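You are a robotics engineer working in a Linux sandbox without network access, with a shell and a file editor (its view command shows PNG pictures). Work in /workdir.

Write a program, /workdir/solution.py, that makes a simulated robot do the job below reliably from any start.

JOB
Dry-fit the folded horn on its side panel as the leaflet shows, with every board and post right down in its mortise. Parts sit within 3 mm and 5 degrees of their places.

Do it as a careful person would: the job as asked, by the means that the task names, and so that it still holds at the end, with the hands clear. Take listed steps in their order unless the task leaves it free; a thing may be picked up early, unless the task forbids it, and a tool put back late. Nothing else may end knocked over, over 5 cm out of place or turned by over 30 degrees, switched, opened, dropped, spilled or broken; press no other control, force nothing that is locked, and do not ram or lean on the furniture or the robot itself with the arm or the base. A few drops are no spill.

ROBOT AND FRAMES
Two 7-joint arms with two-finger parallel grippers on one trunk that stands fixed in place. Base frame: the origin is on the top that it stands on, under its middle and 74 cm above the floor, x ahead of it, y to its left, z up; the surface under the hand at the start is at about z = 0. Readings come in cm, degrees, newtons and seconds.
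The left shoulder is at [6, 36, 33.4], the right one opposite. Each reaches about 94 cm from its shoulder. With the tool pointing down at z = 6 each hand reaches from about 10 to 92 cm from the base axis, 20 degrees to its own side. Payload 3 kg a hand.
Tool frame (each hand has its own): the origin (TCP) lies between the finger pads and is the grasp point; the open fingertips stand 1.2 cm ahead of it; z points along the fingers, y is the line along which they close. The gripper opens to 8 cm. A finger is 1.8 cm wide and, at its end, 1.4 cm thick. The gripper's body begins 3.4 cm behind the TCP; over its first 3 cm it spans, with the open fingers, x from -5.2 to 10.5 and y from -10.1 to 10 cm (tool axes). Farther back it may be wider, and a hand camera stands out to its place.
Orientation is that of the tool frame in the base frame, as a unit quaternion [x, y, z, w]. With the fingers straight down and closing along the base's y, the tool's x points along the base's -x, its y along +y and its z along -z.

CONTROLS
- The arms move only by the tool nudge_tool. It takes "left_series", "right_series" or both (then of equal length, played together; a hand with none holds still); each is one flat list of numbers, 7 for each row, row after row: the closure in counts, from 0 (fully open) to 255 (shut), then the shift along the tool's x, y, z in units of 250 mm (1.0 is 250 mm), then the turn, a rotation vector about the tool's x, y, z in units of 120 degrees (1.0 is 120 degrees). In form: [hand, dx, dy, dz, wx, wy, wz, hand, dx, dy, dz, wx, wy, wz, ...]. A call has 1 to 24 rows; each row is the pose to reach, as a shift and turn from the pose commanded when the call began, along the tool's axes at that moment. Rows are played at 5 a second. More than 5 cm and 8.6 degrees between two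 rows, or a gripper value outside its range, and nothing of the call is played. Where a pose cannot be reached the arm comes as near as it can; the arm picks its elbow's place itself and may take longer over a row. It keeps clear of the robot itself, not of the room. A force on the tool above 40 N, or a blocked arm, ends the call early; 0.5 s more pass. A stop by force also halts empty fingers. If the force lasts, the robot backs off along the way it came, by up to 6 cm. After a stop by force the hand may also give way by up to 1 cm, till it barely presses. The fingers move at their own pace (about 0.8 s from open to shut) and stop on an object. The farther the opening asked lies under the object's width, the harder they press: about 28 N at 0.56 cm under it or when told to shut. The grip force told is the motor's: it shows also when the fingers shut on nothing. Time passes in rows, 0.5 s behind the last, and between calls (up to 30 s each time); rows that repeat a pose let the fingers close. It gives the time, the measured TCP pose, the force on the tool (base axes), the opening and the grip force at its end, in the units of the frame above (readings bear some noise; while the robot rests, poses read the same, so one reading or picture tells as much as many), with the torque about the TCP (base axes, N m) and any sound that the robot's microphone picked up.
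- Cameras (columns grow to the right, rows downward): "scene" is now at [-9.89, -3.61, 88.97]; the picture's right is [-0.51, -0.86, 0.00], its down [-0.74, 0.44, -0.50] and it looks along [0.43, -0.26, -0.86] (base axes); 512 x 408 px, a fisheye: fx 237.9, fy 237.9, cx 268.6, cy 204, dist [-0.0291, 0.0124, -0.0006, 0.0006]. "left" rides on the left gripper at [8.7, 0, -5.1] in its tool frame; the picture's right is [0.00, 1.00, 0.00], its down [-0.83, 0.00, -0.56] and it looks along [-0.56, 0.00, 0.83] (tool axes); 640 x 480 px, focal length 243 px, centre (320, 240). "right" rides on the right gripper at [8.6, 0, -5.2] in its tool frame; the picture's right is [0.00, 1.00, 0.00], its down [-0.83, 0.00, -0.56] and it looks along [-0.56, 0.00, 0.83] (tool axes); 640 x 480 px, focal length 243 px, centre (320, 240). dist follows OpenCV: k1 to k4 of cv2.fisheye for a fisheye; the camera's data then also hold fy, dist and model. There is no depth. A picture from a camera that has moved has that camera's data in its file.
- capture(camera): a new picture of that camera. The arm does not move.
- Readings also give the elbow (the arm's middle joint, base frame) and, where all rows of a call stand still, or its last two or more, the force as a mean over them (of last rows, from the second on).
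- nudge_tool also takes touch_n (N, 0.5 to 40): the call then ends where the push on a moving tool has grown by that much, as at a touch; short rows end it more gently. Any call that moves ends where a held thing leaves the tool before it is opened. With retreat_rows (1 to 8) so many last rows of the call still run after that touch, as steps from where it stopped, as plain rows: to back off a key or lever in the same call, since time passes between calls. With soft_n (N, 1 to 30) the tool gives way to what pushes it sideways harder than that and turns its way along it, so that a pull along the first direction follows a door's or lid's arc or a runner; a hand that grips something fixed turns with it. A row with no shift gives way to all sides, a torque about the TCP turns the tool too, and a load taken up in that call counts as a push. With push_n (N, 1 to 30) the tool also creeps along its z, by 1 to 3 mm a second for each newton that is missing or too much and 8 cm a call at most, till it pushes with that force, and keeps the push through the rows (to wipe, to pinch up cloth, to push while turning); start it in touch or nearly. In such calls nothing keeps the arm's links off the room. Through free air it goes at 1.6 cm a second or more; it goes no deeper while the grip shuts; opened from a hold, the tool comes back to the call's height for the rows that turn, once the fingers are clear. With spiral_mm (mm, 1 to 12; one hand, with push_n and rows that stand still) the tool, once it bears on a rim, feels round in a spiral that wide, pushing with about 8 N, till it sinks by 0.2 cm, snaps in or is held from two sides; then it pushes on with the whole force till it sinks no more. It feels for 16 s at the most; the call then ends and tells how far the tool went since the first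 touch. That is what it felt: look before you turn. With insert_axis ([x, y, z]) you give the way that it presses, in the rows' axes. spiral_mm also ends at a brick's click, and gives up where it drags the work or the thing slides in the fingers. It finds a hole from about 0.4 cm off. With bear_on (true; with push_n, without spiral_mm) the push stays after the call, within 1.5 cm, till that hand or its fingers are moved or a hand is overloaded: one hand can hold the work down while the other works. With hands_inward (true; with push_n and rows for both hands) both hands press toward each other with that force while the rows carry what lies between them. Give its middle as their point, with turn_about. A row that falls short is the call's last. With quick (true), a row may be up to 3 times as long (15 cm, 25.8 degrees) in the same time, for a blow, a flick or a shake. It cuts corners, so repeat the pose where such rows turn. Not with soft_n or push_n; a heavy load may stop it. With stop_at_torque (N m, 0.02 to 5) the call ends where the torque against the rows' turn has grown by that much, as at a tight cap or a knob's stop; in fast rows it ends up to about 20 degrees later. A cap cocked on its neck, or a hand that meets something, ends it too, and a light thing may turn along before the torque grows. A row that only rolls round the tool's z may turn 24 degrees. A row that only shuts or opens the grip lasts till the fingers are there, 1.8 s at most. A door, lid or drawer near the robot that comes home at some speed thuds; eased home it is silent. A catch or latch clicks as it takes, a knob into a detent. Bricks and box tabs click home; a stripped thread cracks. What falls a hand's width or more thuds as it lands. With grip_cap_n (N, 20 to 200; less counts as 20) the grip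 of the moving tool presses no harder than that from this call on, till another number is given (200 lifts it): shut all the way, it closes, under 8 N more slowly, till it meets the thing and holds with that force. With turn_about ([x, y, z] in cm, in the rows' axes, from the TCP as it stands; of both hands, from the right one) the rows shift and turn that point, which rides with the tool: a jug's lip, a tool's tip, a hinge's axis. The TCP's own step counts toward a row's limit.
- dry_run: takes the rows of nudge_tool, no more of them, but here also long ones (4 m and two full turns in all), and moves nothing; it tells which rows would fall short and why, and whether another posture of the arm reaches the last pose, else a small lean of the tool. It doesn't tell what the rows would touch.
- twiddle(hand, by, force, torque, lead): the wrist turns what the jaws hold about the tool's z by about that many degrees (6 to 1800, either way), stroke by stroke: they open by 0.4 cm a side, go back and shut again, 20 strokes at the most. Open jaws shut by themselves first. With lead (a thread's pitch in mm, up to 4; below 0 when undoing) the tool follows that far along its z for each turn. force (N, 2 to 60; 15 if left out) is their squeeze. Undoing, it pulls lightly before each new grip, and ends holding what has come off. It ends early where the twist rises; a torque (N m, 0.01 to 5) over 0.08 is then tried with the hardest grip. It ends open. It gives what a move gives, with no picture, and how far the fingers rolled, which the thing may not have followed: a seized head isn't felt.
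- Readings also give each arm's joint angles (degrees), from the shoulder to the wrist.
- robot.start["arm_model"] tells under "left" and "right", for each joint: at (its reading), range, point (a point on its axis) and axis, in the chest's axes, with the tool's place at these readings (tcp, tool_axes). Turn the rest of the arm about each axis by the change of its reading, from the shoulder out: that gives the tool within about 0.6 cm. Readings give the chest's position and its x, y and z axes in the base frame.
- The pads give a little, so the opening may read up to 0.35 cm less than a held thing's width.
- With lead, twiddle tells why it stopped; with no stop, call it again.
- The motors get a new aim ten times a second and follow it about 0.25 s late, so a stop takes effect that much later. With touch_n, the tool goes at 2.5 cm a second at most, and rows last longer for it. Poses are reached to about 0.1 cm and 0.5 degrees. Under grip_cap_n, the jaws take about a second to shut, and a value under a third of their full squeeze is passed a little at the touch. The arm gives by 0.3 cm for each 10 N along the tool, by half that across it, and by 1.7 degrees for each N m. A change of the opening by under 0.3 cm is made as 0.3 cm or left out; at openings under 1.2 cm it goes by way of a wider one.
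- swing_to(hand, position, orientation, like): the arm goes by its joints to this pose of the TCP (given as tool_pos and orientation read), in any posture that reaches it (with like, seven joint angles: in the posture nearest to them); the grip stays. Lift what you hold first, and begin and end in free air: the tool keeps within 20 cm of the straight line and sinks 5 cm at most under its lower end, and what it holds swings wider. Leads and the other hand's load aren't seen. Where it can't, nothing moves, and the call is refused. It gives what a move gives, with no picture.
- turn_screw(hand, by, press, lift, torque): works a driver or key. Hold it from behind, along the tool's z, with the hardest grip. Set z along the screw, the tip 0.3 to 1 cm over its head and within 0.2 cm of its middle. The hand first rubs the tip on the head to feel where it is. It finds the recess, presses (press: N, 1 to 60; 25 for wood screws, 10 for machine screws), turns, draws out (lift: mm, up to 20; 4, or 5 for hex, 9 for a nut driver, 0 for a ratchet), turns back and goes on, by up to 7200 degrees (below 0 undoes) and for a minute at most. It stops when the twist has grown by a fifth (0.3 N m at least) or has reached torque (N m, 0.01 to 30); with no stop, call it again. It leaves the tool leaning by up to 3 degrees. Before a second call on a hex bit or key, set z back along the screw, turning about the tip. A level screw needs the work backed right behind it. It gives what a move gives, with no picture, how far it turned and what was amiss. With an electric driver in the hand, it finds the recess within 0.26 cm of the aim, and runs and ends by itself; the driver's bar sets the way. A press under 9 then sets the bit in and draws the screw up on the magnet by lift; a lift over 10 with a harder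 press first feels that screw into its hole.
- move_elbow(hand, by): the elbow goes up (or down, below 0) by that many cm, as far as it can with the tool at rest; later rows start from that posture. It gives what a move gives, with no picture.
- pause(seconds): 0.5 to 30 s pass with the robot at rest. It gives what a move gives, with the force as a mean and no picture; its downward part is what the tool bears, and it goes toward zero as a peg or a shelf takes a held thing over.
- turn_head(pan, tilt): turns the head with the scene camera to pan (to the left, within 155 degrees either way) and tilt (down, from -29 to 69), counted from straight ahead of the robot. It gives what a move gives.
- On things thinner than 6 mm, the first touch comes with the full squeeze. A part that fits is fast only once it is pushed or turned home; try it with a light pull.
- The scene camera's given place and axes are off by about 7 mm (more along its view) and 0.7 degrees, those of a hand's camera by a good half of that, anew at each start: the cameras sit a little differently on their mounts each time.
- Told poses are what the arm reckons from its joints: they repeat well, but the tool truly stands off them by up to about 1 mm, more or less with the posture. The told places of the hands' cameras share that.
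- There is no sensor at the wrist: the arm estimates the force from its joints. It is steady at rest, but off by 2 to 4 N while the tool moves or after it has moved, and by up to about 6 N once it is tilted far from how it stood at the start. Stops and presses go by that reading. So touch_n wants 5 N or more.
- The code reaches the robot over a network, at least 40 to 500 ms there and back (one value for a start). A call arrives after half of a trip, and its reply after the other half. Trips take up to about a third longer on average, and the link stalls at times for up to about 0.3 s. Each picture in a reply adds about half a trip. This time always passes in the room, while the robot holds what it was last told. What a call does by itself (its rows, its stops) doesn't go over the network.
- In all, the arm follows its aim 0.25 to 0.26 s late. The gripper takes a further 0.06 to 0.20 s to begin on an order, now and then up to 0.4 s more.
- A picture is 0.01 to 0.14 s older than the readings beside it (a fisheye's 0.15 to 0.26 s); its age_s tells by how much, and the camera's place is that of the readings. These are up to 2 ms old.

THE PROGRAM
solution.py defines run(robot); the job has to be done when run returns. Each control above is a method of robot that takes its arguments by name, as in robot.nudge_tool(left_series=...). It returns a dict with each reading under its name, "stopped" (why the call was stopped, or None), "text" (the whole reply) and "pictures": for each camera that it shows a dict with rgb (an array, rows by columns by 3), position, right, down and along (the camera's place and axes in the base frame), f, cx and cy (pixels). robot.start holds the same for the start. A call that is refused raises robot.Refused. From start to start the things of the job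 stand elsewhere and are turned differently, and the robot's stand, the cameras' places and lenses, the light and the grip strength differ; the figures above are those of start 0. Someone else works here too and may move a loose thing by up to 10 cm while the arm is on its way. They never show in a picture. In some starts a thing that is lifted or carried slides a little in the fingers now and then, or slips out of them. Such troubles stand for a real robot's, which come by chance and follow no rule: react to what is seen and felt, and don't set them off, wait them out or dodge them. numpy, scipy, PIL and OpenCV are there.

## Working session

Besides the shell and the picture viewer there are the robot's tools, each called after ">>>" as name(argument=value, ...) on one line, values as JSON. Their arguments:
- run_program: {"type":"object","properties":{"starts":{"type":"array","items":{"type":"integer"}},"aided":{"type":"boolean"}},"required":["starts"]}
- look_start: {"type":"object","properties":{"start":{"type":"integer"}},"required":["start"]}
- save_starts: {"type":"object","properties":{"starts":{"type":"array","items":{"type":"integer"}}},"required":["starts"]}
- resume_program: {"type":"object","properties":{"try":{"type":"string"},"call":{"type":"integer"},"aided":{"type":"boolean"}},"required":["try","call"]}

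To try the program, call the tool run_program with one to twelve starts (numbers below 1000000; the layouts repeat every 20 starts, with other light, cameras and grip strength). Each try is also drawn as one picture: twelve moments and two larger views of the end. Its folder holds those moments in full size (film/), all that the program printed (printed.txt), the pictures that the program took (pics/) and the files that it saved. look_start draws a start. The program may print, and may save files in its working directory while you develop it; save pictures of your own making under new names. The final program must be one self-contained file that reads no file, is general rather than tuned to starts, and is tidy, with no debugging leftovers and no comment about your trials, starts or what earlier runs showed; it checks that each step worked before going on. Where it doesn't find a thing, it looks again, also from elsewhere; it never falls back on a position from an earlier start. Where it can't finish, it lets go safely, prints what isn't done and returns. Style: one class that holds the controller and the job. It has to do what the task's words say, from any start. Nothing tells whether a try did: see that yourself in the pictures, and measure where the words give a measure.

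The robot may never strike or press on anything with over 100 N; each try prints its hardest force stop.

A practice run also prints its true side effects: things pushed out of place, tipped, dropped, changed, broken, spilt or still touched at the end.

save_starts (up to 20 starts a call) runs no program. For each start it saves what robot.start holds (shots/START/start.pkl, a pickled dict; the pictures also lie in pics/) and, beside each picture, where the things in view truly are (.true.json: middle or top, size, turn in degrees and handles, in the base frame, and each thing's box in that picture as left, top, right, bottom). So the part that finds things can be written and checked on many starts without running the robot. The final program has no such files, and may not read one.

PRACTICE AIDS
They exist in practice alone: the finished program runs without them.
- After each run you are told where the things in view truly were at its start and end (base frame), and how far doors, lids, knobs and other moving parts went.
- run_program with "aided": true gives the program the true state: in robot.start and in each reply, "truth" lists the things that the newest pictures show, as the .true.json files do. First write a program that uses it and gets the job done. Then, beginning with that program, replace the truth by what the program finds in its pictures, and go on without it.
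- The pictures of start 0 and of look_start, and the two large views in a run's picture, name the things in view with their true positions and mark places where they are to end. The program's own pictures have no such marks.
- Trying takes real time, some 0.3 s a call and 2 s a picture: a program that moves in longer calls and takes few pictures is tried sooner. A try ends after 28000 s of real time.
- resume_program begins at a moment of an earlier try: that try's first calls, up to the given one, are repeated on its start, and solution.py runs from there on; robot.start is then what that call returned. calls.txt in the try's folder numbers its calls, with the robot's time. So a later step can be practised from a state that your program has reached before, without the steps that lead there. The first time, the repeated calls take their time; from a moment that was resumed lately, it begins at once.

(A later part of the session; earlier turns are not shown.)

```bash
cd /workdir/dev; sed -n 1,420p sol.py
```

```text
"""Dry-fit the folded horn: set eight boards and two posts into the mortises of the side panel.

Lengths are in cm and angles in degrees; poses are 4 x 4 matrices. The panel's frame lies in the
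middle of its top, x toward the spine's mortise. A part's frame lies in the middle of its foot,
x along the board and z up.
"""
import contextlib
import dataclasses
import functools
import itertools
from collections import Counter
from types import SimpleNamespace

import cv2
import numpy as np
from numpy.linalg import inv, norm
from scipy.optimize import least_squares
from scipy.spatial import KDTree
from scipy.spatial.transform import Rotation

PANEL_SIZE = (22.0, 30.0, 1.5)
HEIGHT, THICKNESS, TENON, SHOULDER = 8.7, 0.9, 0.6, 2.0
POST_RADIUS, PIN_RADIUS = 0.9, 0.475
# Shading makes a lying post look slimmer by this much on each side.
SHADED_FLANK = 0.09
BAFFLE_HOLE = (5.4, 2.4)
RACK_FLOOR = -0.9
BACK_WALL, SIDE_WALL = 36.0, -50.0
# The racks, the panel and the two halves of the tray beside the kit: middle, half size and height over the panel's top.
PLATFORMS = (((0, 28), (14, 7.5), -0.3), ((0, -28), (14, 7.5), -0.3), ((0, 0), (11, 15), 0.0),
             ((0, 48.5), (14, 4.5), 0.5), ((0, 68.5), (14, 15.5), 2.3))
LENGTHS = {"spine": 26.6, "long divider": 16.4, "medium divider": 14.0, "short divider": 11.5,
           "deflector": 7.6, "post": 0.0, "baffle": 18.0, "end board": 20.6}
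# The leaflet's steps in their order: the part and its mortise on the panel (x, y, turn).
STEPS = (
    ("spine", (9.85, 0.0, 90.0)),
    ("long divider", (-1.11, 5.95, 0.0)),
    ("medium divider", (2.26, 2.10, 5.0)),
    ("short divider", (-3.52, -3.57, 5.0)),
    ("deflector", (6.10, -10.10, 45.0)),
    ("post", (3.5, 9.9, 0.0)),
    ("post", (-5.5, -9.0, 0.0)),
    ("baffle", (-9.85, 4.32, 90.0)),
    ("end board", (0.0, 13.85, 0.0)),
    ("end board", (0.0, -13.85, 0.0)),
)

HANDS = ("right", "left")
MIDDLE = np.array([[1, 0, 0, 0], [0, 1, 0, 0], [0, 0, 1, HEIGHT / 2], [0, 0, 0, 1.0]])
SQUARE = np.array([(-1, -1, 0), (1, -1, 0), (1, 1, 0), (-1, 1, 0)])
ROLLS = np.tile(np.eye(4), (49, 1, 1))
ROLLS[:, :3, :3] = Rotation.from_euler("x", np.linspace(-120, 120, 49)[:, None], degrees=True).as_matrix()
DOWN = np.diag([-1.0, 1.0, -1.0, 1.0])
GRIPPER = np.array([(0, -10, -3.4), (0, 10, -3.4), (10.5, 0, -3.4), (-5.2, 0, -3.4)])
WRIST = np.array([(0, 0, -12), (0, 0, -25)])
UNDERSIDE = np.array([(x, y, -3.4) for x in np.arange(-5.2, 10.5, 0.4) for y in np.arange(-10.2, 10.3, 0.6)
                      if abs(x) < 2.5 or abs(y) < 2.0])
BODY = np.vstack([UNDERSIDE - (0, 0, back) for back in (0, 1.5, 3, 4.5, 6)])
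FINGERS = np.array([(x, share * back, z) for x in (-1.1, 0, 1.1) for share in (-1, -0.65, -0.3, 0.3, 0.65, 1)
                    for z, back in ((1.2, 1.4), (-0.45, 1.7), (-1.3, 2.05), (-2.1, 2.4), (-2.6, 2.4))])
MAST = (0.0, 0.0)
PARK_AZIMUTH = {"right": 0.0, "left": 40.0}
PARK_RADIUS, PARK_HEIGHT = 40.0, {"right": 62.0, "left": 40.0}
GRIP_DEPTHS = (2.7, 2.3, 1.9, 1.5)
FINGER_GAPS = (0.6, 0.4, 0.22)
CARRY_HEIGHT = 19.5
SLIDE_ROOM = 4.5
FULL_OPENING = 8.0
HAND_OVER_HEIGHT = 38.0
# Where the tool looks down from (ahead, aside, height, tilt): stations for a first look, and others for a second.
STATIONS = (((6, 0, 25, 25), (3, 7, 22, 25), (3, -7, 22, 25), (-3, 0, 24, 15)),
            ((9, 5, 19, 25), (9, -5, 19, 25), (0, -5, 20, 10), (0, 5, 20, 10)))
# Offsets (along, across) at which a tenon is tried in its mortise, one after the other.
TRIALS = ((0, 0), (0.2, 0), (-0.2, 0), (0.1, 0.18), (-0.1, -0.18), (0.1, -0.18), (-0.1, 0.18), (0.4, 0), (-0.4, 0),
          (0, 0.36), (0, -0.36), (0.3, 0.18), (-0.3, -0.18), (0.3, -0.18), (-0.3, 0.18), (0.6, 0), (-0.6, 0))
MOST_MOVES = 70


class Unfinished(Exception):
    """The job cannot be brought to its end."""


class Astray(Exception):
    """A part is not where it was taken to be."""


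@dataclasses.dataclass(eq=False)
class Part:
    """A board or post: it stands in the mortise of step `seat`, stands in a rack, or has strayed.

    For the baffle, `opening` tells toward which end of its x axis the opening lies, once that is known.
    """
    name: str
    pose: np.ndarray
    seat: int = None
    stray: bool = True
    opening: int = 0
    doubtful: bool = False


def frame(x=0.0, y=0.0, z=0.0, yaw=0.0, pitch=0.0, roll=0.0):
    pose = np.eye(4)
    pose[:3, :3] = Rotation.from_euler("ZYX", [yaw, pitch, roll], degrees=True).as_matrix()
    pose[:3, 3] = x, y, z
    return pose


def numbers(pose):
    """The inverse of frame()."""
    return np.r_[pose[:3, 3], Rotation.from_matrix(pose[:3, :3]).as_euler("ZYX", degrees=True)]


def twist(pose):
    return np.r_[pose[:3, 3], Rotation.from_matrix(pose[:3, :3]).as_rotvec(degrees=True)]


def apply(pose, points):
    return np.asarray(points, float) @ pose[:3, :3].T + pose[:3, 3]


def raised(pose, by, way=(0, 0, 1)):
    return frame(*np.multiply(way, by)) @ pose


def at_height(pose, z):
    return raised(pose, z - pose[2, 3])


def aloft(pose):
    return at_height(pose, max(CARRY_HEIGHT, pose[2, 3]))


def turned(pose, *change):
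    """A part's pose after a shift and turn of its middle."""
    return pose @ MIDDLE @ frame(*change) @ inv(MIDDLE)


def lean(pose):
    return np.degrees(np.arccos(min(1, abs(pose[2, 2]))))


class HornFitter:
    def __init__(self, robot):
        self.robot = robot
        self.reading = robot.start
        self.aim = {hand: self.tool(hand) for hand in HANDS}
        self.opening = dict.fromkeys(HANDS, FULL_OPENING)
        self.parked = dict.fromkeys(HANDS, False)
        self.mount = {hand: inv(self.tool(hand)) @ self.told_pose(robot.start["pictures"][hand]) for hand in HANDS}
        self.panel = {}
        self.parts, self.slots, self.tried = [], [], []
        self.last_feet, self.patience = {}, 1
        self.load = None
        self.arms = {}
        for hand in HANDS:
            model = robot.start["arm_model"][hand]
            chest = np.array(robot.start["chest position"])
            home = np.eye(4)
            home[:3, :3], home[:3, 3] = np.transpose(model["tool_axes"]), chest + model["tcp"]
            axes = np.array(model["axis"])
            self.arms[hand] = SimpleNamespace(
                at=np.array(model["at"]), limits=np.array(model["range"]), home=home,
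                points=chest + model["point"], axes=axes / norm(axes, axis=1)[:, None],
                shoulder=(chest + model["point"][0])[:2], sense=np.sign(axes[0, 2]))

    # ---------------------------------------------------------------- reach

    @staticmethod
    def other(hand):
        return HANDS[hand == HANDS[0]]

    def forward(self, hand, joints):
        """The tool's pose, and each joint's point and axis."""
        arm = self.arms[hand]
        turns = Rotation.from_rotvec(arm.axes * np.radians(joints - arm.at)[:, None]).as_matrix()
        chain, points, axes = np.eye(4), [], []
        for turn, point, axis in zip(turns, arm.points, arm.axes):
            points.append(apply(chain, point))
            axes.append(chain[:3, :3] @ axis)
            link = np.eye(4)
            link[:3, :3], link[:3, 3] = turn, point - turn @ point
            chain = chain @ link
        return chain @ arm.home, np.array(points), np.array(axes)

    def polar(self, hand, position):
        dx, dy = position[:2] - self.arms[hand].shoulder
        return np.hypot(dx, dy), np.degrees(np.arctan2(dy, dx))

    def wrist_roll(self, hand, pose):
        """About where the last joint stands at this pose."""
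        arm = self.arms[hand]
        roll = arm.sense * (self.polar(hand, pose[:3, 3])[1] - numbers(pose @ DOWN)[3])
        low = arm.limits[6].mean() - 180
        return (roll - low) % 360 + low

    @staticmethod
    def intrusion(points):
        """How far these points (panel frame) reach into the room kept free before the leaflet and the two walls."""
        x, y, z = np.transpose(points)
        leaflet = np.min([x - 15.2 - 0.58 * z, 25 - np.abs(y + 3), 27 - z], 0)
        return np.max([leaflet, x - BACK_WALL + 4, SIDE_WALL + 5 - y])

    def elbow_room(self, hand, joints):
        """How much nearer to the side wall the elbow may go from these joint angles."""
        if hand not in self.panel or joints is None:
            return np.inf
        return apply(inv(self.panel[hand]), self.forward(hand, joints)[1][2])[1] - SIDE_WALL - 15.5

    def solve(self, hand, joints, pose, free=slice(None)):
        """The joint angles that give this pose after the least motion of the free joints, or None."""
        joints = np.array(joints, float)
        for _ in range(25):
            tool, points, axes = self.forward(hand, joints)
            turn = Rotation.from_matrix(pose[:3, :3] @ tool[:3, :3].T).as_rotvec()
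            error = np.r_[pose[:3, 3] - tool[:3, 3], 30 * turn]
            if norm(error) < 0.03:
                return joints
            jacobian = np.c_[np.cross(axes, tool[:3, 3] - points), 30 * axes].T[:, free]
            step = np.degrees(jacobian.T @ np.linalg.solve(jacobian @ jacobian.T + 0.5 * np.eye(6), error))
            joints[free] += step * min(1, 20 / np.abs(step).max())
        return None

    def posture(self, hand, pose):
        """The joint angles that give this pose with the elbow tucked in, straight over the arm, or None."""
        azimuth = self.arms[hand].sense * self.polar(hand, pose[:3, 3])[1]
        return self.solve(hand, (azimuth, 0, 0, 140, 0, 40, self.wrist_roll(hand, pose)), pose, [0, 1, 3, 4, 5, 6])

    def reachable(self, hand, pose):
        """Whether the arm gets there with its elbow tucked in, clear of its limits and of what stands around the kit."""
        arm, other = self.arms[hand], self.arms[self.other(hand)]
        if any(norm(apply(pose, points)[:, :2] - column, axis=1).min() < room for points, column, room in (
                (GRIPPER, arm.shoulder, 13), (GRIPPER, other.shoulder, 13), (WRIST, other.shoulder, 21.5),
                (GRIPPER, MAST, 5.5), (WRIST, MAST, 11))):
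            return False
        if any(self.intrusion(apply(inv(self.panel[hand]) @ pose, points)) > -room for points, room in ((GRIPPER, 0), (WRIST, 4))):
            return False
        joints, roll, (low, high) = self.posture(hand, pose), self.wrist_roll(hand, pose), arm.limits[6]
        return bool(joints is not None and 42 < joints[3] < arm.limits[3, 1] - 2.5 and joints[5] > -3 and abs(joints[4]) < 100
                    and low + 8 < min(roll, joints[6]) and max(roll, joints[6]) < high - 8 and self.elbow_room(hand, joints) > 0)

    def route(self, hand, start, goal, load=None):
        """Poses from start to goal that keep off the shoulder, the leaflet and the wall, and turn the way the wrist can.

        load holds the corners of a carried part, in the tool's frame.
        """
        arm = self.arms[hand]
        a, b = numbers(start @ DOWN), numbers(goal @ DOWN)
        a[3], b[3] = self.wrist_roll(hand, start), self.wrist_roll(hand, goal)
        nearest = min(self.polar(hand, a)[0], self.polar(hand, b)[0]), max(self.polar(hand, a)[0], self.polar(hand, b)[0])
        outline = GRIPPER if load is None else np.vstack([GRIPPER, load])
        count = 1 + int(max(norm(b[:3] - a[:3]) / 2, np.abs(b[3:] - a[3:]).max() / 4))
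        poses = []
        for share in np.arange(1, count) / count:
            now = a + (b - a) * share
            radius, azimuth = self.polar(hand, now)
            wanted = min(nearest[0] + 12 * min(share, 1 - share), nearest[1], 36.0)
            now[:2] = arm.shoulder + (now[:2] - arm.shoulder) * max(1, wanted / radius)
            now[3] = azimuth - arm.sense * now[3]
            pose = frame(*now) @ DOWN
            if hand in self.panel:
                panel = self.panel[hand]
                for _ in range(12 * bool(arm.shoulder[1] - panel[1, 3] < SIDE_WALL + 33)):
                    if self.elbow_room(hand, self.posture(hand, pose)) > 1:
                        break
                    pose[:3, 3] += frame(yaw=azimuth)[:3, 0]
                corners = apply(inv(panel) @ pose, outline)
                excess = (corners[:, 0] - 13.5 - 0.5 * corners[:, 2]).max()
                pose[:3, 3] -= panel[:3, 0] * np.clip(excess, 0, 40 * min(share, 1 - share))
            poses.append(pose)
        return poses + [goal]

    # ---------------------------------------------------------------- motion

    def tool(self, hand):
        pose = np.eye(4)
        pose[:3, :3] = Rotation.from_quat(self.reading[hand + "_orientation"]).as_matrix()
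        pose[:3, 3] = self.reading[hand + "_tool_pos"]
        return pose

    def width(self, hand):
        return self.reading[hand + "_width"]

    def holds(self, hand, width):
        return -0.35 < self.width(hand) - width < 0.25

    @staticmethod
    def rows(start, poses, step, turn=7.5):
        """Evenly spaced poses along the way from start through the given ones, `step` cm or `turn` degrees apart at most."""
        knots = [start] + list(poses)
        legs = [twist(inv(a) @ b) for a, b in zip(knots, knots[1:])]
        ends = np.cumsum([0] + [max(norm(leg[:3]) / step, norm(leg[3:]) / turn, 1e-6) for leg in legs])
        rows = []
        for mark in np.linspace(0, ends[-1], int(np.ceil(ends[-1])) + 1)[1:]:
            index = min(np.searchsorted(ends, mark), len(legs)) - 1
            part = legs[index] * (mark - ends[index]) / (ends[index + 1] - ends[index])
            shift = frame(*part[:3])
            shift[:3, :3] = Rotation.from_rotvec(part[3:], degrees=True).as_matrix()
            rows.append(knots[index] @ shift)
        return rows

    def move(self, hand, poses, step=4.0, rest=1, **options):
        """Take the tool through the poses at `step` cm a row; tell whether it got there unhindered."""
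        return self.play(hand, self.rows(self.aim[hand], poses, step) + [poses[-1]] * rest, **options)

    def hover(self, hand, poses, **options):
        """Move through free air, and count further moves from where the tool truly comes to rest."""
        arrived = self.move(hand, poses, **options)
        self.aim[hand] = self.tool(hand)
        return arrived

    def play(self, hand, rows, **options):
        closure = round(255 * (1 - self.opening[hand] / FULL_OPENING))
        for first in range(0, len(rows), 23):
            batch = rows[first:first + 23]
            series = []
            for row in batch:
                change = twist(inv(self.aim[hand]) @ row)
                series += [closure, *(change[:3] / 25).tolist(), *(change[3:] / 120).tolist()]
            self.reading = self.robot.nudge_tool(**{hand + "_series": series}, **options)
            self.aim[hand] = batch[-1]
            if self.reading["stopped"] or "out of reach" in self.reading["text"]:
                self.aim[hand] = self.tool(hand)
                return False
        return True

    def grip(self, hand, opening):
        self.opening[hand] = opening
        self.play(hand, [self.aim[hand]] * 3)

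    def tuck(self, hand):
        """Bring the elbow back over the arm while the tool stays where it is, in free air."""
        pose = self.aim[hand]
        joints = self.posture(hand, pose)
        if joints is not None and pose[2, 3] > CARRY_HEIGHT - 2:
            with contextlib.suppress(self.robot.Refused):
                self.reading = self.robot.swing_to(hand=hand, position=pose[:3, 3].tolist(), like=joints.tolist(),
                                                   orientation=Rotation.from_matrix(pose[:3, :3]).as_quat().tolist())
                self.aim[hand] = self.tool(hand)

    def rows_before_tuck(self, hand, rows):
        """How many of the rows can be played before the elbow drifts too far aside, or toward the wall."""
        joints = self.reading[hand + "_joint angles"]
        for count, (previous, row) in enumerate(zip([self.aim[hand]] + rows, rows)):
            drift, joints = abs(joints[2]), self.solve(hand, joints, row)
            if joints is None:
                break
            if previous[2, 3] > CARRY_HEIGHT - 2 and drift > 6 and (abs(joints[2]) > 40 or self.elbow_room(hand, joints) < 0):
                return count
        return len(rows)

    def cruise(self, hand, rows):
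        """Play rows through free air, with a halt wherever the elbow has to be tucked in."""
        least = 0
        while rows:
            count = max(least, self.rows_before_tuck(hand, rows))
            if not self.play(hand, rows[:count]):
                return False
            rows, least = rows[count:], 2
            if rows:
                self.tuck(hand)
        self.aim[hand] = self.tool(hand)
        return True

    def travel(self, hand, goal, height=0.0, load=None, step=4.0):
        """Go up to `height`, across and down to the goal."""
        start = self.aim[hand]
        over_start, over_goal = (at_height(pose, max(height, pose[2, 3])) for pose in (start, goal))
        poses = [over_start] + self.route(hand, over_start, over_goal, load) + [goal]
        arrived = self.cruise(hand, self.rows(start, poses, step) + [goal])
        if abs(self.reading[hand + "_joint angles"][2]) > 20:
            self.tuck(hand)
        return arrived

    def park_pose(self, hand, z):
        azimuth = PARK_AZIMUTH[hand]
        return frame(*self.arms[hand].shoulder, z, azimuth) @ frame(PARK_RADIUS) @ DOWN

    def park(self, hand):
        if not self.parked[hand]:
            low = self.park_pose(hand, 34.0)
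            start = at_height(self.aim[hand], max(self.aim[hand][2, 3], 22.0 if hand in self.panel else 34.0))
            poses = [start] + self.route(hand, start, low) + [self.park_pose(hand, PARK_HEIGHT[hand])]
            self.cruise(hand, self.rows(self.aim[hand], poses, 4.0))
            if abs(self.reading[hand + "_joint angles"][2]) > 10:
                self.tuck(hand)
            self.parked[hand] = True

    def engage(self, hand):
        """Give this hand the bench to itself."""
        self.park(self.other(hand))
        if self.parked[hand]:
            self.move(hand, [self.park_pose(hand, 34.0)], rest=0)
            self.parked[hand] = False

    # ---------------------------------------------------------------- pictures

    def look(self, hand):
        return self.view_of(hand, self.robot.capture(camera=hand)["pictures"][hand])

    @staticmethod
    def told_pose(picture):
        pose = np.eye(4)
        axes = np.transpose([picture[key] for key in ("right", "down", "along")])
        pose[:3, :3], pose[:3, 3] = Rotation.from_matrix(axes).as_matrix(), picture["position"]
        return pose

    def view_of(self, hand, picture):
        tool = self.tool(hand)
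        image = cv2.GaussianBlur(np.asarray(picture["rgb"], np.float32), (0, 0), 0.6)
        camera = tool @ self.mount[hand]
        return SimpleNamespace(image=image, f=picture["f"], centre=np.array([picture["cx"], picture["cy"]]), tool=tool,
                               camera=camera, eye=inv(self.panel.get(hand, np.eye(4))) @ camera, gap=self.width(hand) / 2)

    @staticmethod
    def project(view, camera, points):
        local = (points - camera[:3, 3]) @ camera[:3, :3]
        return view.centre + view.f * local[..., :2] / np.maximum(local[..., 2:], 1e-3)

    @staticmethod
    def blocked(eye, points, boxes):
```

```bash
cd /workdir/dev; sed -n 420,800p sol.py
```

```text
    def blocked(eye, points, boxes):
        """Which points lie behind one of the boxes (low corner, high corner), seen from the eye."""
        rays = points - eye
        rays = np.where(np.abs(rays) < 1e-9, 1e-9, rays)
        hidden = np.zeros(points.shape[:-1], bool)
        for low, high in boxes:
            a, b = (np.array(low) - eye) / rays, (np.array(high) - eye) / rays
            enter, leave = np.minimum(a, b).max(-1), np.maximum(a, b).min(-1)
            hidden |= (enter < leave) & (enter < 1) & (leave > 0)
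        return hidden

    def in_sight(self, view, camera, points, border=4):
        """Which points fall inside the picture and are not behind the gripper."""
        pixels = self.project(view, camera, points)
        size = np.array(view.image.shape[1::-1])
        inside = ((pixels > border) & (pixels < size - 1 - border)).all(-1)
        mount, gap = inv(view.tool) @ view.camera, view.gap
        boxes = [((-2.4, -10.5, -12), (2.4, 10.5, -3.7))]
        for near, far, low, high in ((gap + 0.06, gap + 1.7, -1.2, 1.35), (gap + 0.5, gap + 3.3, -4.5, -0.3)):
            boxes += [((-1.15, near, low), (1.15, far, high)), ((-1.15, -far, low), (1.15, -near, high))]
        return inside & ~self.blocked(mount[:3, 3], apply(mount @ inv(camera), points), boxes)

    def flatten(self, view, plane, half, pitch):
        """The picture as it falls on a plane, `half` cm to each side at `pitch` cm a pixel, and where it is valid."""
        xs, ys = (np.arange(-reach, reach + pitch / 2, pitch) for reach in half)
        points = np.stack([*np.meshgrid(xs, ys), np.zeros((len(ys), len(xs)))], -1)
        camera = inv(plane) @ view.camera
        pixels = self.project(view, camera, points).astype(np.float32)
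        image = cv2.remap(view.image, pixels, None, cv2.INTER_LINEAR, borderMode=cv2.BORDER_REPLICATE)
        return image, self.in_sight(view, camera, points)

    def trace(self, view, camera, edges, reach):
        """Find the model's edges in the picture, up to `reach` pixels from where they are expected.

        A row of edges is a point, the edge's direction and, where known, the way from light to dark.
        """
        edges = edges[self.in_sight(view, camera, edges[:, :3])]
        points = edges[:, :3]
        if not len(points):
            return points, points[:, :2], points[:, :2], np.zeros(0, bool)
        pixels = self.project(view, camera, points)
        along = self.project(view, camera, points + 0.01 * edges[:, 3:6]) - pixels
        along /= np.maximum(norm(along, axis=1), 1e-9)[:, None]
        across = along[:, ::-1] * (1, -1)
        darkward = np.sign(((self.project(view, camera, points + 0.01 * edges[:, 6:]) - pixels) * across).sum(1))
        offsets = np.arange(-reach - 1, reach + 1.01, 0.5)
        samples = pixels[:, None] + across[:, None] * offsets[:, None]
        profile = sum(cv2.remap(view.image, (samples + side * along[:, None]).astype(np.float32), None,
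                                cv2.INTER_CUBIC, borderMode=cv2.BORDER_REPLICATE) for side in (-1, 0, 1)) / 3
        slope = profile[:, 2:] - profile[:, :-2]
        score = np.where(darkward[:, None] == 0, norm(slope, axis=2) / np.sqrt(3), -darkward[:, None] * slope.mean(2))
        index = np.arange(len(points))
        best = 1 + (score[:, 1:-1] * np.exp(-0.25 * (offsets[2:-2] / reach) ** 2)).argmax(1)
        before, peak, after = (score[index, best + k] for k in (-1, 0, 1))
        shift = offsets[best + 1] + 0.25 * np.clip((before - after) / np.minimum(before - 2 * peak + after, -1e-6), -1, 1)
        found = (peak >= before) & (peak >= after) & (peak > 1.5 + 0.02 * profile.mean((1, 2)))
        return points, pixels + across * shift[:, None], across, found

    def fit(self, views, cameras, model, spread, reaches, start=None, slack=0.8):
        """Adjust parameters till the model's edges lie on the pictures' edges.

        cameras(parameters) gives each view's camera in the model's frame, model(eye) the edges seen from
        there, and spread how far each parameter may plausibly be from zero. Returns the parameters and the
        share of the edges that was found within `slack` pixels of its place.
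        """
        spread = np.array(spread, float)
        scaled = np.zeros(len(spread)) if start is None else start / spread

        def misses(scaled):
            return [((self.project(view, camera, points) - pixels) * across).sum(1)[found]
                    for view, camera, (points, pixels, across, found) in zip(views, cameras(scaled * spread), traces)]

        def residuals(scaled):
            errors = np.concatenate(misses(scaled)) / softness
            return np.r_[np.sign(errors) * np.sqrt(np.log1p(errors ** 2)), scaled]

        for reach in reaches:
            softness = max(0.4, reach / 5)
            traces = [self.trace(view, camera, model(camera[:3, 3]), reach)
                      for view, camera in zip(views, cameras(scaled * spread))]
            scaled = least_squares(residuals, scaled, method="lm", max_nfev=15 * len(spread)).x
        expected = sum(len(trace[0]) for trace in traces)
        return scaled * spread, (np.abs(np.concatenate(misses(scaled))) < slack).sum() / max(expected, 40, 30 * len(views))

    @staticmethod
    def line(a, b, spacing, darkward=(0, 0, 0), inset=0.15):
        a, b = np.array(a, float), np.array(b, float)
        length = norm(b - a)
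        shares = np.linspace(inset / length, 1 - inset / length, max(3, int(length / spacing)))
        return np.c_[a + shares[:, None] * (b - a), np.tile(np.r_[(b - a) / length, darkward], (len(shares), 1))]

    @staticmethod
    def circle(x, y, z, radius, count, darkward=0):
        angles = np.arange(count) * 2 * np.pi / count
        outward = np.c_[np.cos(angles), np.sin(angles), 0 * angles]
        return np.c_[(x, y, z) + radius * outward, np.cross((0, 0, 1), outward), darkward * outward]

    # ---------------------------------------------------------------- the panel

    @staticmethod
    def mortise_corners(name, place, slack=0.025):
        half = LENGTHS[name] / 2 - SHOULDER + slack, THICKNESS / 2 + slack, 0
        return apply(frame(*place[:2], 0, place[2]), SQUARE * half)

    def panel_edges(self, eye):
        """Where each mortise's lit chamfer meets its wall, the foot of that wall, and the panel's outline."""
        rims = []
        for name, place in STEPS:
            if name == "post":
                rims.append(self.circle(*place[:2], 0, PIN_RADIUS + 0.02, 12, -1))
                continue
            corners = self.mortise_corners(name, place, 0.02)
            for a, b in zip(corners, np.roll(corners, -1, 0)):
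                rims.append(self.line(a, b, 0.4, np.cross((0, 0, 1), (b - a) / norm(b - a)), 0.25))
        rims = np.vstack(rims)
        rims[:, 2] = -0.08
        sight = eye - rims[:, :3]
        facing = (sight * rims[:, 6:]).sum(1) / sight[:, 2]
        feet = rims[(facing > 0.012 * eye[2] + 0.15) & (facing < 1.0)]
        feet[:, 2], feet[:, 6:] = -0.58, -feet[:, 6:]
        corners = SQUARE * PANEL_SIZE / 2
        outline = [self.line(a, b, 0.5, inset=3.5) for a, b in zip(corners, np.roll(corners, -1, 0))
                   if np.cross(b - a, eye - a)[2] > 0]
        return np.vstack([rims[facing > -0.6], feet] + outline)

    def match_panel(self, view, guess, reach, turns, lifts=(0.0,), pitch=0.25):
        """The pose near the guess at which the panel best fits the picture's red patch and dark lines, and how well."""
        half = int(20 / pitch)

        def drawing(outlines, turn):
            canvas = np.zeros((2 * half + 1, 2 * half + 1), np.uint8)
            for corners in outlines:
                pixels = apply(frame(yaw=turn), corners)[:, :2] / pitch + half
                cv2.fillConvexPoly(canvas, np.round(pixels * 16).astype(np.int32), 255, cv2.LINE_AA, 4)
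            return cv2.GaussianBlur(canvas.astype(np.float32), (0, 0), 0.25 / pitch)

        mortises = [self.mortise_corners(name, place) for name, place in STEPS if name != "post"]
        patterns = {turn: (drawing(mortises, turn), drawing([SQUARE * PANEL_SIZE / 2], turn)) for turn in turns}
        best = -1.0, guess
        for lift in lifts:
            plane = guess @ frame(z=lift)
            image, valid = self.flatten(view, plane, (reach + half * pitch,) * 2, pitch)
            image = np.log(image + 8)
            size = 2 * int(1.0 / pitch) + 1
            dark = cv2.morphologyEx(image.mean(2), cv2.MORPH_BLACKHAT, np.ones((size, size), np.uint8))
            dark = np.clip(dark, 0, 0.4) * valid
            dark -= cv2.GaussianBlur(dark, (0, 0), 1.5 / pitch)
            red = image[..., 0] - image[..., 1]
            red = np.clip(red - np.median(red[valid]), -0.03, 0.2) * valid
            grain = np.random.default_rng(0).normal(0, 0.01, dark.shape)
            for turn, pair in patterns.items():
                scores = sum(cv2.matchTemplate(np.float32(cue + grain), pattern, cv2.TM_CCOEFF_NORMED)
                             for cue, pattern in zip((dark, red), pair))
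                _, score, _, (column, row) = cv2.minMaxLoc(scores)
                if score > best[0]:
                    best = score, plane @ frame(column * pitch - reach, row * pitch - reach, 0, turn)
        return best

    def find_panel(self):
        """A rough pose of the panel, from high above the bench."""
        bench = frame(40.0, 0.0, PANEL_SIZE[2])
        for hand, ahead, yaw in (("right", 0, 20), ("left", 0, -60), ("right", 8, 20), ("left", 8, -60), ("right", 4, 0)):
            self.engage(hand)
            side = self.arms[hand].shoulder
            self.travel(hand, frame(side[0] + 37 + ahead, side[1], 44, yaw, 15) @ DOWN)
            view = self.look(hand)
            score, panel = self.match_panel(view, bench, 48, range(0, 360, 4), pitch=0.4)
            if score > 0.8:
                return self.match_panel(view, panel, 2, np.arange(-3, 3.1, 1.0))[1]
        raise Unfinished("the side panel was not found")

    def viewpoint(self, hand, x, y, z, yaw, tilt):
        """The reachable tool pose nearest to this one over the panel, or None."""
        pose = self.panel[hand] @ frame(x, y, z, yaw, tilt) @ DOWN
        radius, azimuth = self.polar(hand, pose[:3, 3])
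        outward = frame(yaw=azimuth)[:3, 0] * (1 if radius < 50 else -1)
        for shift, back in itertools.product(range(12), (0, 3, 6)):
            shifted = frame(*outward * shift - self.panel[hand][:3, 0] * back) @ pose
            if self.reachable(hand, shifted):
                return shifted
        return None

    def calibrate(self, hand, rough):
        """Find how this hand's camera sits on its mount, and where this arm has to go to meet the panel."""
        self.engage(hand)
        self.panel[hand] = rough
        self.opening[hand] = FULL_OPENING
        ahead = self.polar(hand, rough[:3, 3])[1] - numbers(rough)[3]
        views, cameras = [], []
        for turn, tilt, forward, aside, z in ((0, 0, -3, -5, 18), (0, 25, 4, 5, 16), (-75, 5, -3, 0, 18), (-35, 20, 3, -4, 17),
                                              (75, 5, -3, 0, 18), (35, 20, 3, 4, 17), (0, 10, 0, 0, 20), (50, 0, -4, 0, 21)):
            if len(views) >= 5:
                break
            x, y, _ = apply(frame(yaw=ahead + turn), (forward, aside, 0))
            pose = self.viewpoint(hand, x, y, z, ahead + turn, tilt)
            if pose is not None and self.travel(hand, pose):
                view = self.look(hand)
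                camera = self.camera_over_panel(view, rough)
                if camera is not None:
                    views.append(view)
                    cameras.append(camera)
        if len(views) < 3 or not self.solve_mount(hand, views, cameras):
            raise Unfinished(f"the {hand} camera did not get a good look at the mortises")

    def camera_over_panel(self, view, rough):
        """The camera's pose in the panel's frame, from one close picture."""
        _, panel = self.match_panel(view, rough, 4, (-1.5, 0.0, 1.5), np.arange(-2.5, 2.6, 0.5), 0.2)
        camera = inv(panel) @ view.camera
        change, share = self.fit([view], lambda p: [frame(*p) @ camera], self.panel_edges, (0.5,) * 3 + (1,) * 3, (6, 4, 2))
        return frame(*change) @ camera if share > 0.5 else None

    def solve_mount(self, hand, views, cameras):
        rough = self.panel[hand]

        def predicted(p):
            return [inv(rough @ frame(*p[6:])) @ view.camera @ frame(*p[:6]) for view in views]

        def mismatch(p):
            return np.concatenate([twist(inv(a) @ b) * (1, 1, 1, 0.3, 0.3, 0.3) for a, b in zip(predicted(p), cameras)])

        start = least_squares(mismatch, np.zeros(10), loss="soft_l1", f_scale=0.1).x
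        p, share = self.fit(views, predicted, self.panel_edges, (1.0,) * 10, (3, 2), start)
        self.mount[hand], self.panel[hand] = self.mount[hand] @ frame(*p[:6]), rough @ frame(*p[6:])
        self.note("calibration", hand, p[:6], numbers(self.panel[hand]), share, len(views))
        return share > 0.5

    def note(self, *items):
        pass

    # ---------------------------------------------------------------- the parts

    @staticmethod
    def solids(name, margin):
        """Boxes that fill a part, grown by the margin."""
        if name == "post":
            body, tenon = np.full(2, POST_RADIUS * 0.72), np.full(2, PIN_RADIUS * 0.72)
        else:
            body = np.array([LENGTHS[name], THICKNESS]) / 2
            tenon = body - (SHOULDER, 0)
        return [(np.r_[-half, low] - margin, np.r_[half, HEIGHT - low] + margin) for half, low in ((body, TENON), (tenon, 0))]

    @staticmethod
    def outline(name, y):
        """The corners of a board's face."""
        end, step = LENGTHS[name] / 2, LENGTHS[name] / 2 - SHOULDER
        half = [(step, 0), (step, TENON), (end, TENON), (end, HEIGHT - TENON), (step, HEIGHT - TENON), (step, HEIGHT)]
        return np.array([(x, y, z) for x, z in half] + [(-x, y, z) for x, z in half[::-1]])

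    def part_edges(self, name, eye, others=(), fallen=False):
        """A part's edges that show from the eye; others holds (name, pose in this part's frame) of what may hide them."""
        shoulder = HEIGHT - TENON
        if name == "post":
            bearing = np.arctan2(eye[1], eye[0]) + np.array([-1, 1]) * np.arccos(min(1, POST_RADIUS / norm(eye[:2])))
            flanks = (POST_RADIUS - SHADED_FLANK * fallen) * np.c_[np.cos(bearing), np.sin(bearing)]
            edges = [self.line((*flank, TENON), (*flank, shoulder), 0.2 - 0.1 * fallen) for flank in flanks if norm(eye[:2]) > 2 * POST_RADIUS]
            for z, radius, count, way in ((HEIGHT - 0.03, PIN_RADIUS, 24, 1), (shoulder - 0.02, POST_RADIUS, 48, 1),
                                          (TENON, POST_RADIUS, 48, -1), (0.03, PIN_RADIUS, 24, -1))[:3 + fallen]:
                ring = self.circle(0, 0, z, radius, count)
                edges.append(ring[(ring[:, :2] @ eye[:2] > radius ** 2) | (way * (eye[2] - z) > 0)])
        else:
            end, side, edges = LENGTHS[name] / 2, THICKNESS / 2, []
            step = end - SHOULDER
            for y in (-side, side):
                edges.append(self.line((-step, y, HEIGHT - 0.04), (step, y, HEIGHT - 0.04), 0.25))
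            for way in (-1, 1):
                edges += [self.line((way * step, y, shoulder - 0.04), (way * end, y, shoulder - 0.04), 0.25) for y in (-side, side)]
                edges += [self.line((way * x, -side, z), (way * x, side, z), 0.06) for x, z in ((step, HEIGHT - 0.02), (end, shoulder - 0.02))]
                edges += [self.line((way * end, y, TENON), (way * end, y, shoulder), 0.4) for y in (-side, side)
                          if (way * eye[0] > end) != (eye[1] / y > 1)]
            if fallen and abs(eye[1]) > 2:
                face = self.outline(name, np.sign(eye[1]) * side)
                edges = edges * bool(eye[2] - HEIGHT > 0.5 * abs(eye[1]))
                edges += [self.line(a, b, 0.25) for a, b in zip(face, np.roll(face, -1, 0))]
        edges = np.vstack(edges)
        hidden = self.blocked(eye, edges[:, :3], self.solids(name, -0.06))
        for other, pose in others:
            hidden |= self.blocked(apply(inv(pose), eye), apply(inv(pose), edges[:, :3]), self.solids(other, 0.1))
        return edges[~hidden]

    def neighbours(self, part, pose):
        """The names of the other parts near this pose, with their poses in its frame."""
        return [(other.name, inv(pose) @ other.pose) for other in self.parts
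                if other is not part and norm(other.pose[:2, 3] - pose[:2, 3]) < 25]

    def out_of_sight(self, view, points, but):
        """Which points (panel frame) a view does not show, for its frame, the gripper or the other parts."""
        hidden = ~self.in_sight(view, view.eye, points)
        for part in self.parts:
            if part is not but:
                hidden |= self.blocked(apply(inv(part.pose), view.eye[:3, 3]), apply(inv(part.pose), points), self.solids(part.name, 0.3))
        return hidden

    def locate(self, part, views, spread, reaches=(5, 3, 2)):
        """A part's pose by its edges in these views, and the share of them that was found."""
        others, fallen = self.neighbours(part, part.pose), bool(lean(part.pose) > 6)
        if part.name == "post" and len(spread) == 6:
            spread = *spread[:3], 0.01, spread[5], spread[5]

        def cameras(p):
            return [inv(turned(part.pose, *p)) @ view.eye for view in views]

        change, share = self.fit(views, cameras, lambda eye: self.part_edges(part.name, eye, others, fallen), spread, reaches,
                                 slack=1.6 if fallen and part.name == "post" else 0.8)
        return turned(part.pose, *change), share

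    @staticmethod
    def prepare(view):
        """Add maps to a view: how strongly an edge of each of eight directions runs by each pixel, and which wood it may show."""
        image = np.log(view.image + 20)
        slopes = (cv2.Sobel(image, -1, 1, 0) + 1j * cv2.Sobel(image, -1, 0, 1)) / 8
        slope = np.take_along_axis(slopes, np.abs(slopes).argmax(2)[..., None], 2)[..., 0]
        strength = np.abs(slope) ** 2 / (np.abs(slope) ** 2 + 0.015 ** 2)
        maps = [strength * (np.cos(2 * (np.angle(slope * 1j) - k * np.pi / 8)) > 0.75) for k in range(8)]
        view.edges = np.array([cv2.GaussianBlur(np.float32(one), (0, 0), 1.3) for one in maps])
        tints = -np.diff(image, axis=2)
        red, yellow = np.moveaxis(tints - np.median(tints, (0, 1)), 2, 0)
        view.beech, view.plywood = np.minimum(red, yellow) > 0.08, np.abs(yellow - red - 0.075) < 0.045
        return view

    @staticmethod
    def pixel_index(view, pixels):
        columns, rows = np.moveaxis(np.clip(np.round(pixels), 0, np.array(view.image.shape[1::-1]) - 1).astype(int), -1, 0)
        return rows, columns

    def support(self, view, starts, ends):
        """The mean edge strength along each of these lines (panel frame)."""
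        a, b = (self.project(view, view.eye, points) for points in (starts, ends))
        kinds = np.round(np.arctan2(*np.moveaxis(b - a, -1, 0)[::-1]) * 8 / np.pi).astype(int) % 8
        pixels = a[..., None, :] + (b - a)[..., None, :] * np.linspace(0.05, 0.95, 9)[:, None]
        return view.edges[(kinds[..., None], *self.pixel_index(view, pixels))].mean(-1)

    def coloured(self, views, name, points):
        """The share of the views in which each of these points (panel frame) has the colour of this part."""
        return np.mean([(view.beech if name == "post" else view.plywood)[self.pixel_index(view, self.project(view, view.eye, points))]
                        for view in views], 0)

    def straight_edges(self, views):
        """Straight edges over the bench that the views agree on and no known part explains: a frame along each, its length and its eye."""
        heights = np.array([(z, z + rise) for z in np.arange(-1.0, 11.0, 0.25) for rise in np.arange(-7, 7.1, 0.25) if -1.1 < z + rise < 14])
        for view in views:
            eye, gray = view.eye[:3, 3], np.uint8(np.clip(view.image[..., :2].mean(2), 0, 255))
            for pixels in cv2.createLineSegmentDetector(quant=1.0).detect(gray)[0].reshape(-1, 2, 2):
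                rays = np.c_[(pixels - view.centre) / view.f, (1, 1)] @ view.eye[:3, :3].T
                if norm(pixels[0] - pixels[1]) < 20 or (rays[:, 2] > -0.65 * norm(rays, axis=1)).any():
                    continue
                ends = eye + rays * ((heights - eye[2]) / rays[:, 2])[..., None]
                scores = np.mean([self.support(other, ends[:, 0], ends[:, 1]) for other in views if other is not view], 0)
                scores -= 0.015 * np.abs(heights[:, 0] - heights[:, 1])
                a, b = ends[scores.argmax()]
                known = any(self.touches(a[None], part, 0.4) and self.touches(b[None], part, 0.4) for part in self.parts)
                if scores.max() > 0.25 and not known and self.in_sight(view, view.eye, np.array([a, b])).any():
                    x, y, z = b - a
                    yield frame(*(a + b) / 2, *np.degrees([np.arctan2(y, x), -np.arctan2(z, np.hypot(x, y))])), norm(b - a), eye

    def board_guesses(self, views, name, edge, length):
        """Poses of a board that has this edge on its tenon, and how well the outline of its face fits the pictures at each."""
        spare = (LENGTHS[name] - 2 * SHOULDER - length) / 2
        if not -SHOULDER - 0.5 < spare < 0.3 * LENGTHS[name]:
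            return [], []
        poses = np.vstack([edge @ ROLLS @ frame(shift, way * THICKNESS / 2, -HEIGHT) for shift in (-spare, 0, spare) for way in (-1, 1)])
        corners = self.outline(name, 0)
        poses = poses[(poses[:, 2, :3] @ corners.T).min(1) + poses[:, 2, 3] > -PANEL_SIZE[2] - 0.5]
        inside = (0.6 * corners + 0.4 * MIDDLE[:3, 3]) @ poses[:, :3, :3].swapaxes(1, 2) + poses[:, None, :3, 3]
        poses = poses[self.coloured(views, name, inside).mean(1) > 0.35]
        return poses, self.outline_scores(views, name, poses)

    def tipped_guesses(self, views, part):
        """The poses that best fit the pictures if a board has tipped about its foot, each with its score."""
        poses = np.array([part.pose @ frame(0, -side * THICKNESS / 2, TENON + lift, roll=side * roll) @ frame(0, side * THICKNESS / 2, -TENON)
                          for side, roll, lift in itertools.product((-1, 1), np.arange(4, 92, 2), (0, 0.3))])
        scores = self.outline_scores(views, part.name, poses)
        return [(scores[best] + 0.2, part.name, poses[best]) for best in np.argsort(scores)[-4:] if scores[best] > 0.25]

    def outline_scores(self, views, name, poses):
        corners = self.outline(name, 0)
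        sides = norm(corners - np.roll(corners, -1, 0), axis=1)
        weights, scores = np.sqrt(sides) * (sides > 1), 0
        for view in views:
            near = np.sign((poses[:, :3, 1] * (view.eye[:3, 3] - poses[:, :3, 3])).sum(1))[:, None]
            face = corners @ poses[:, :3, :3].swapaxes(1, 2) + (poses[:, :3, 3] + near * THICKNESS / 2 * poses[:, :3, 1])[:, None]
            scores += self.support(view, face, np.roll(face, -1, 1)) @ weights / weights.sum() / len(views)
```

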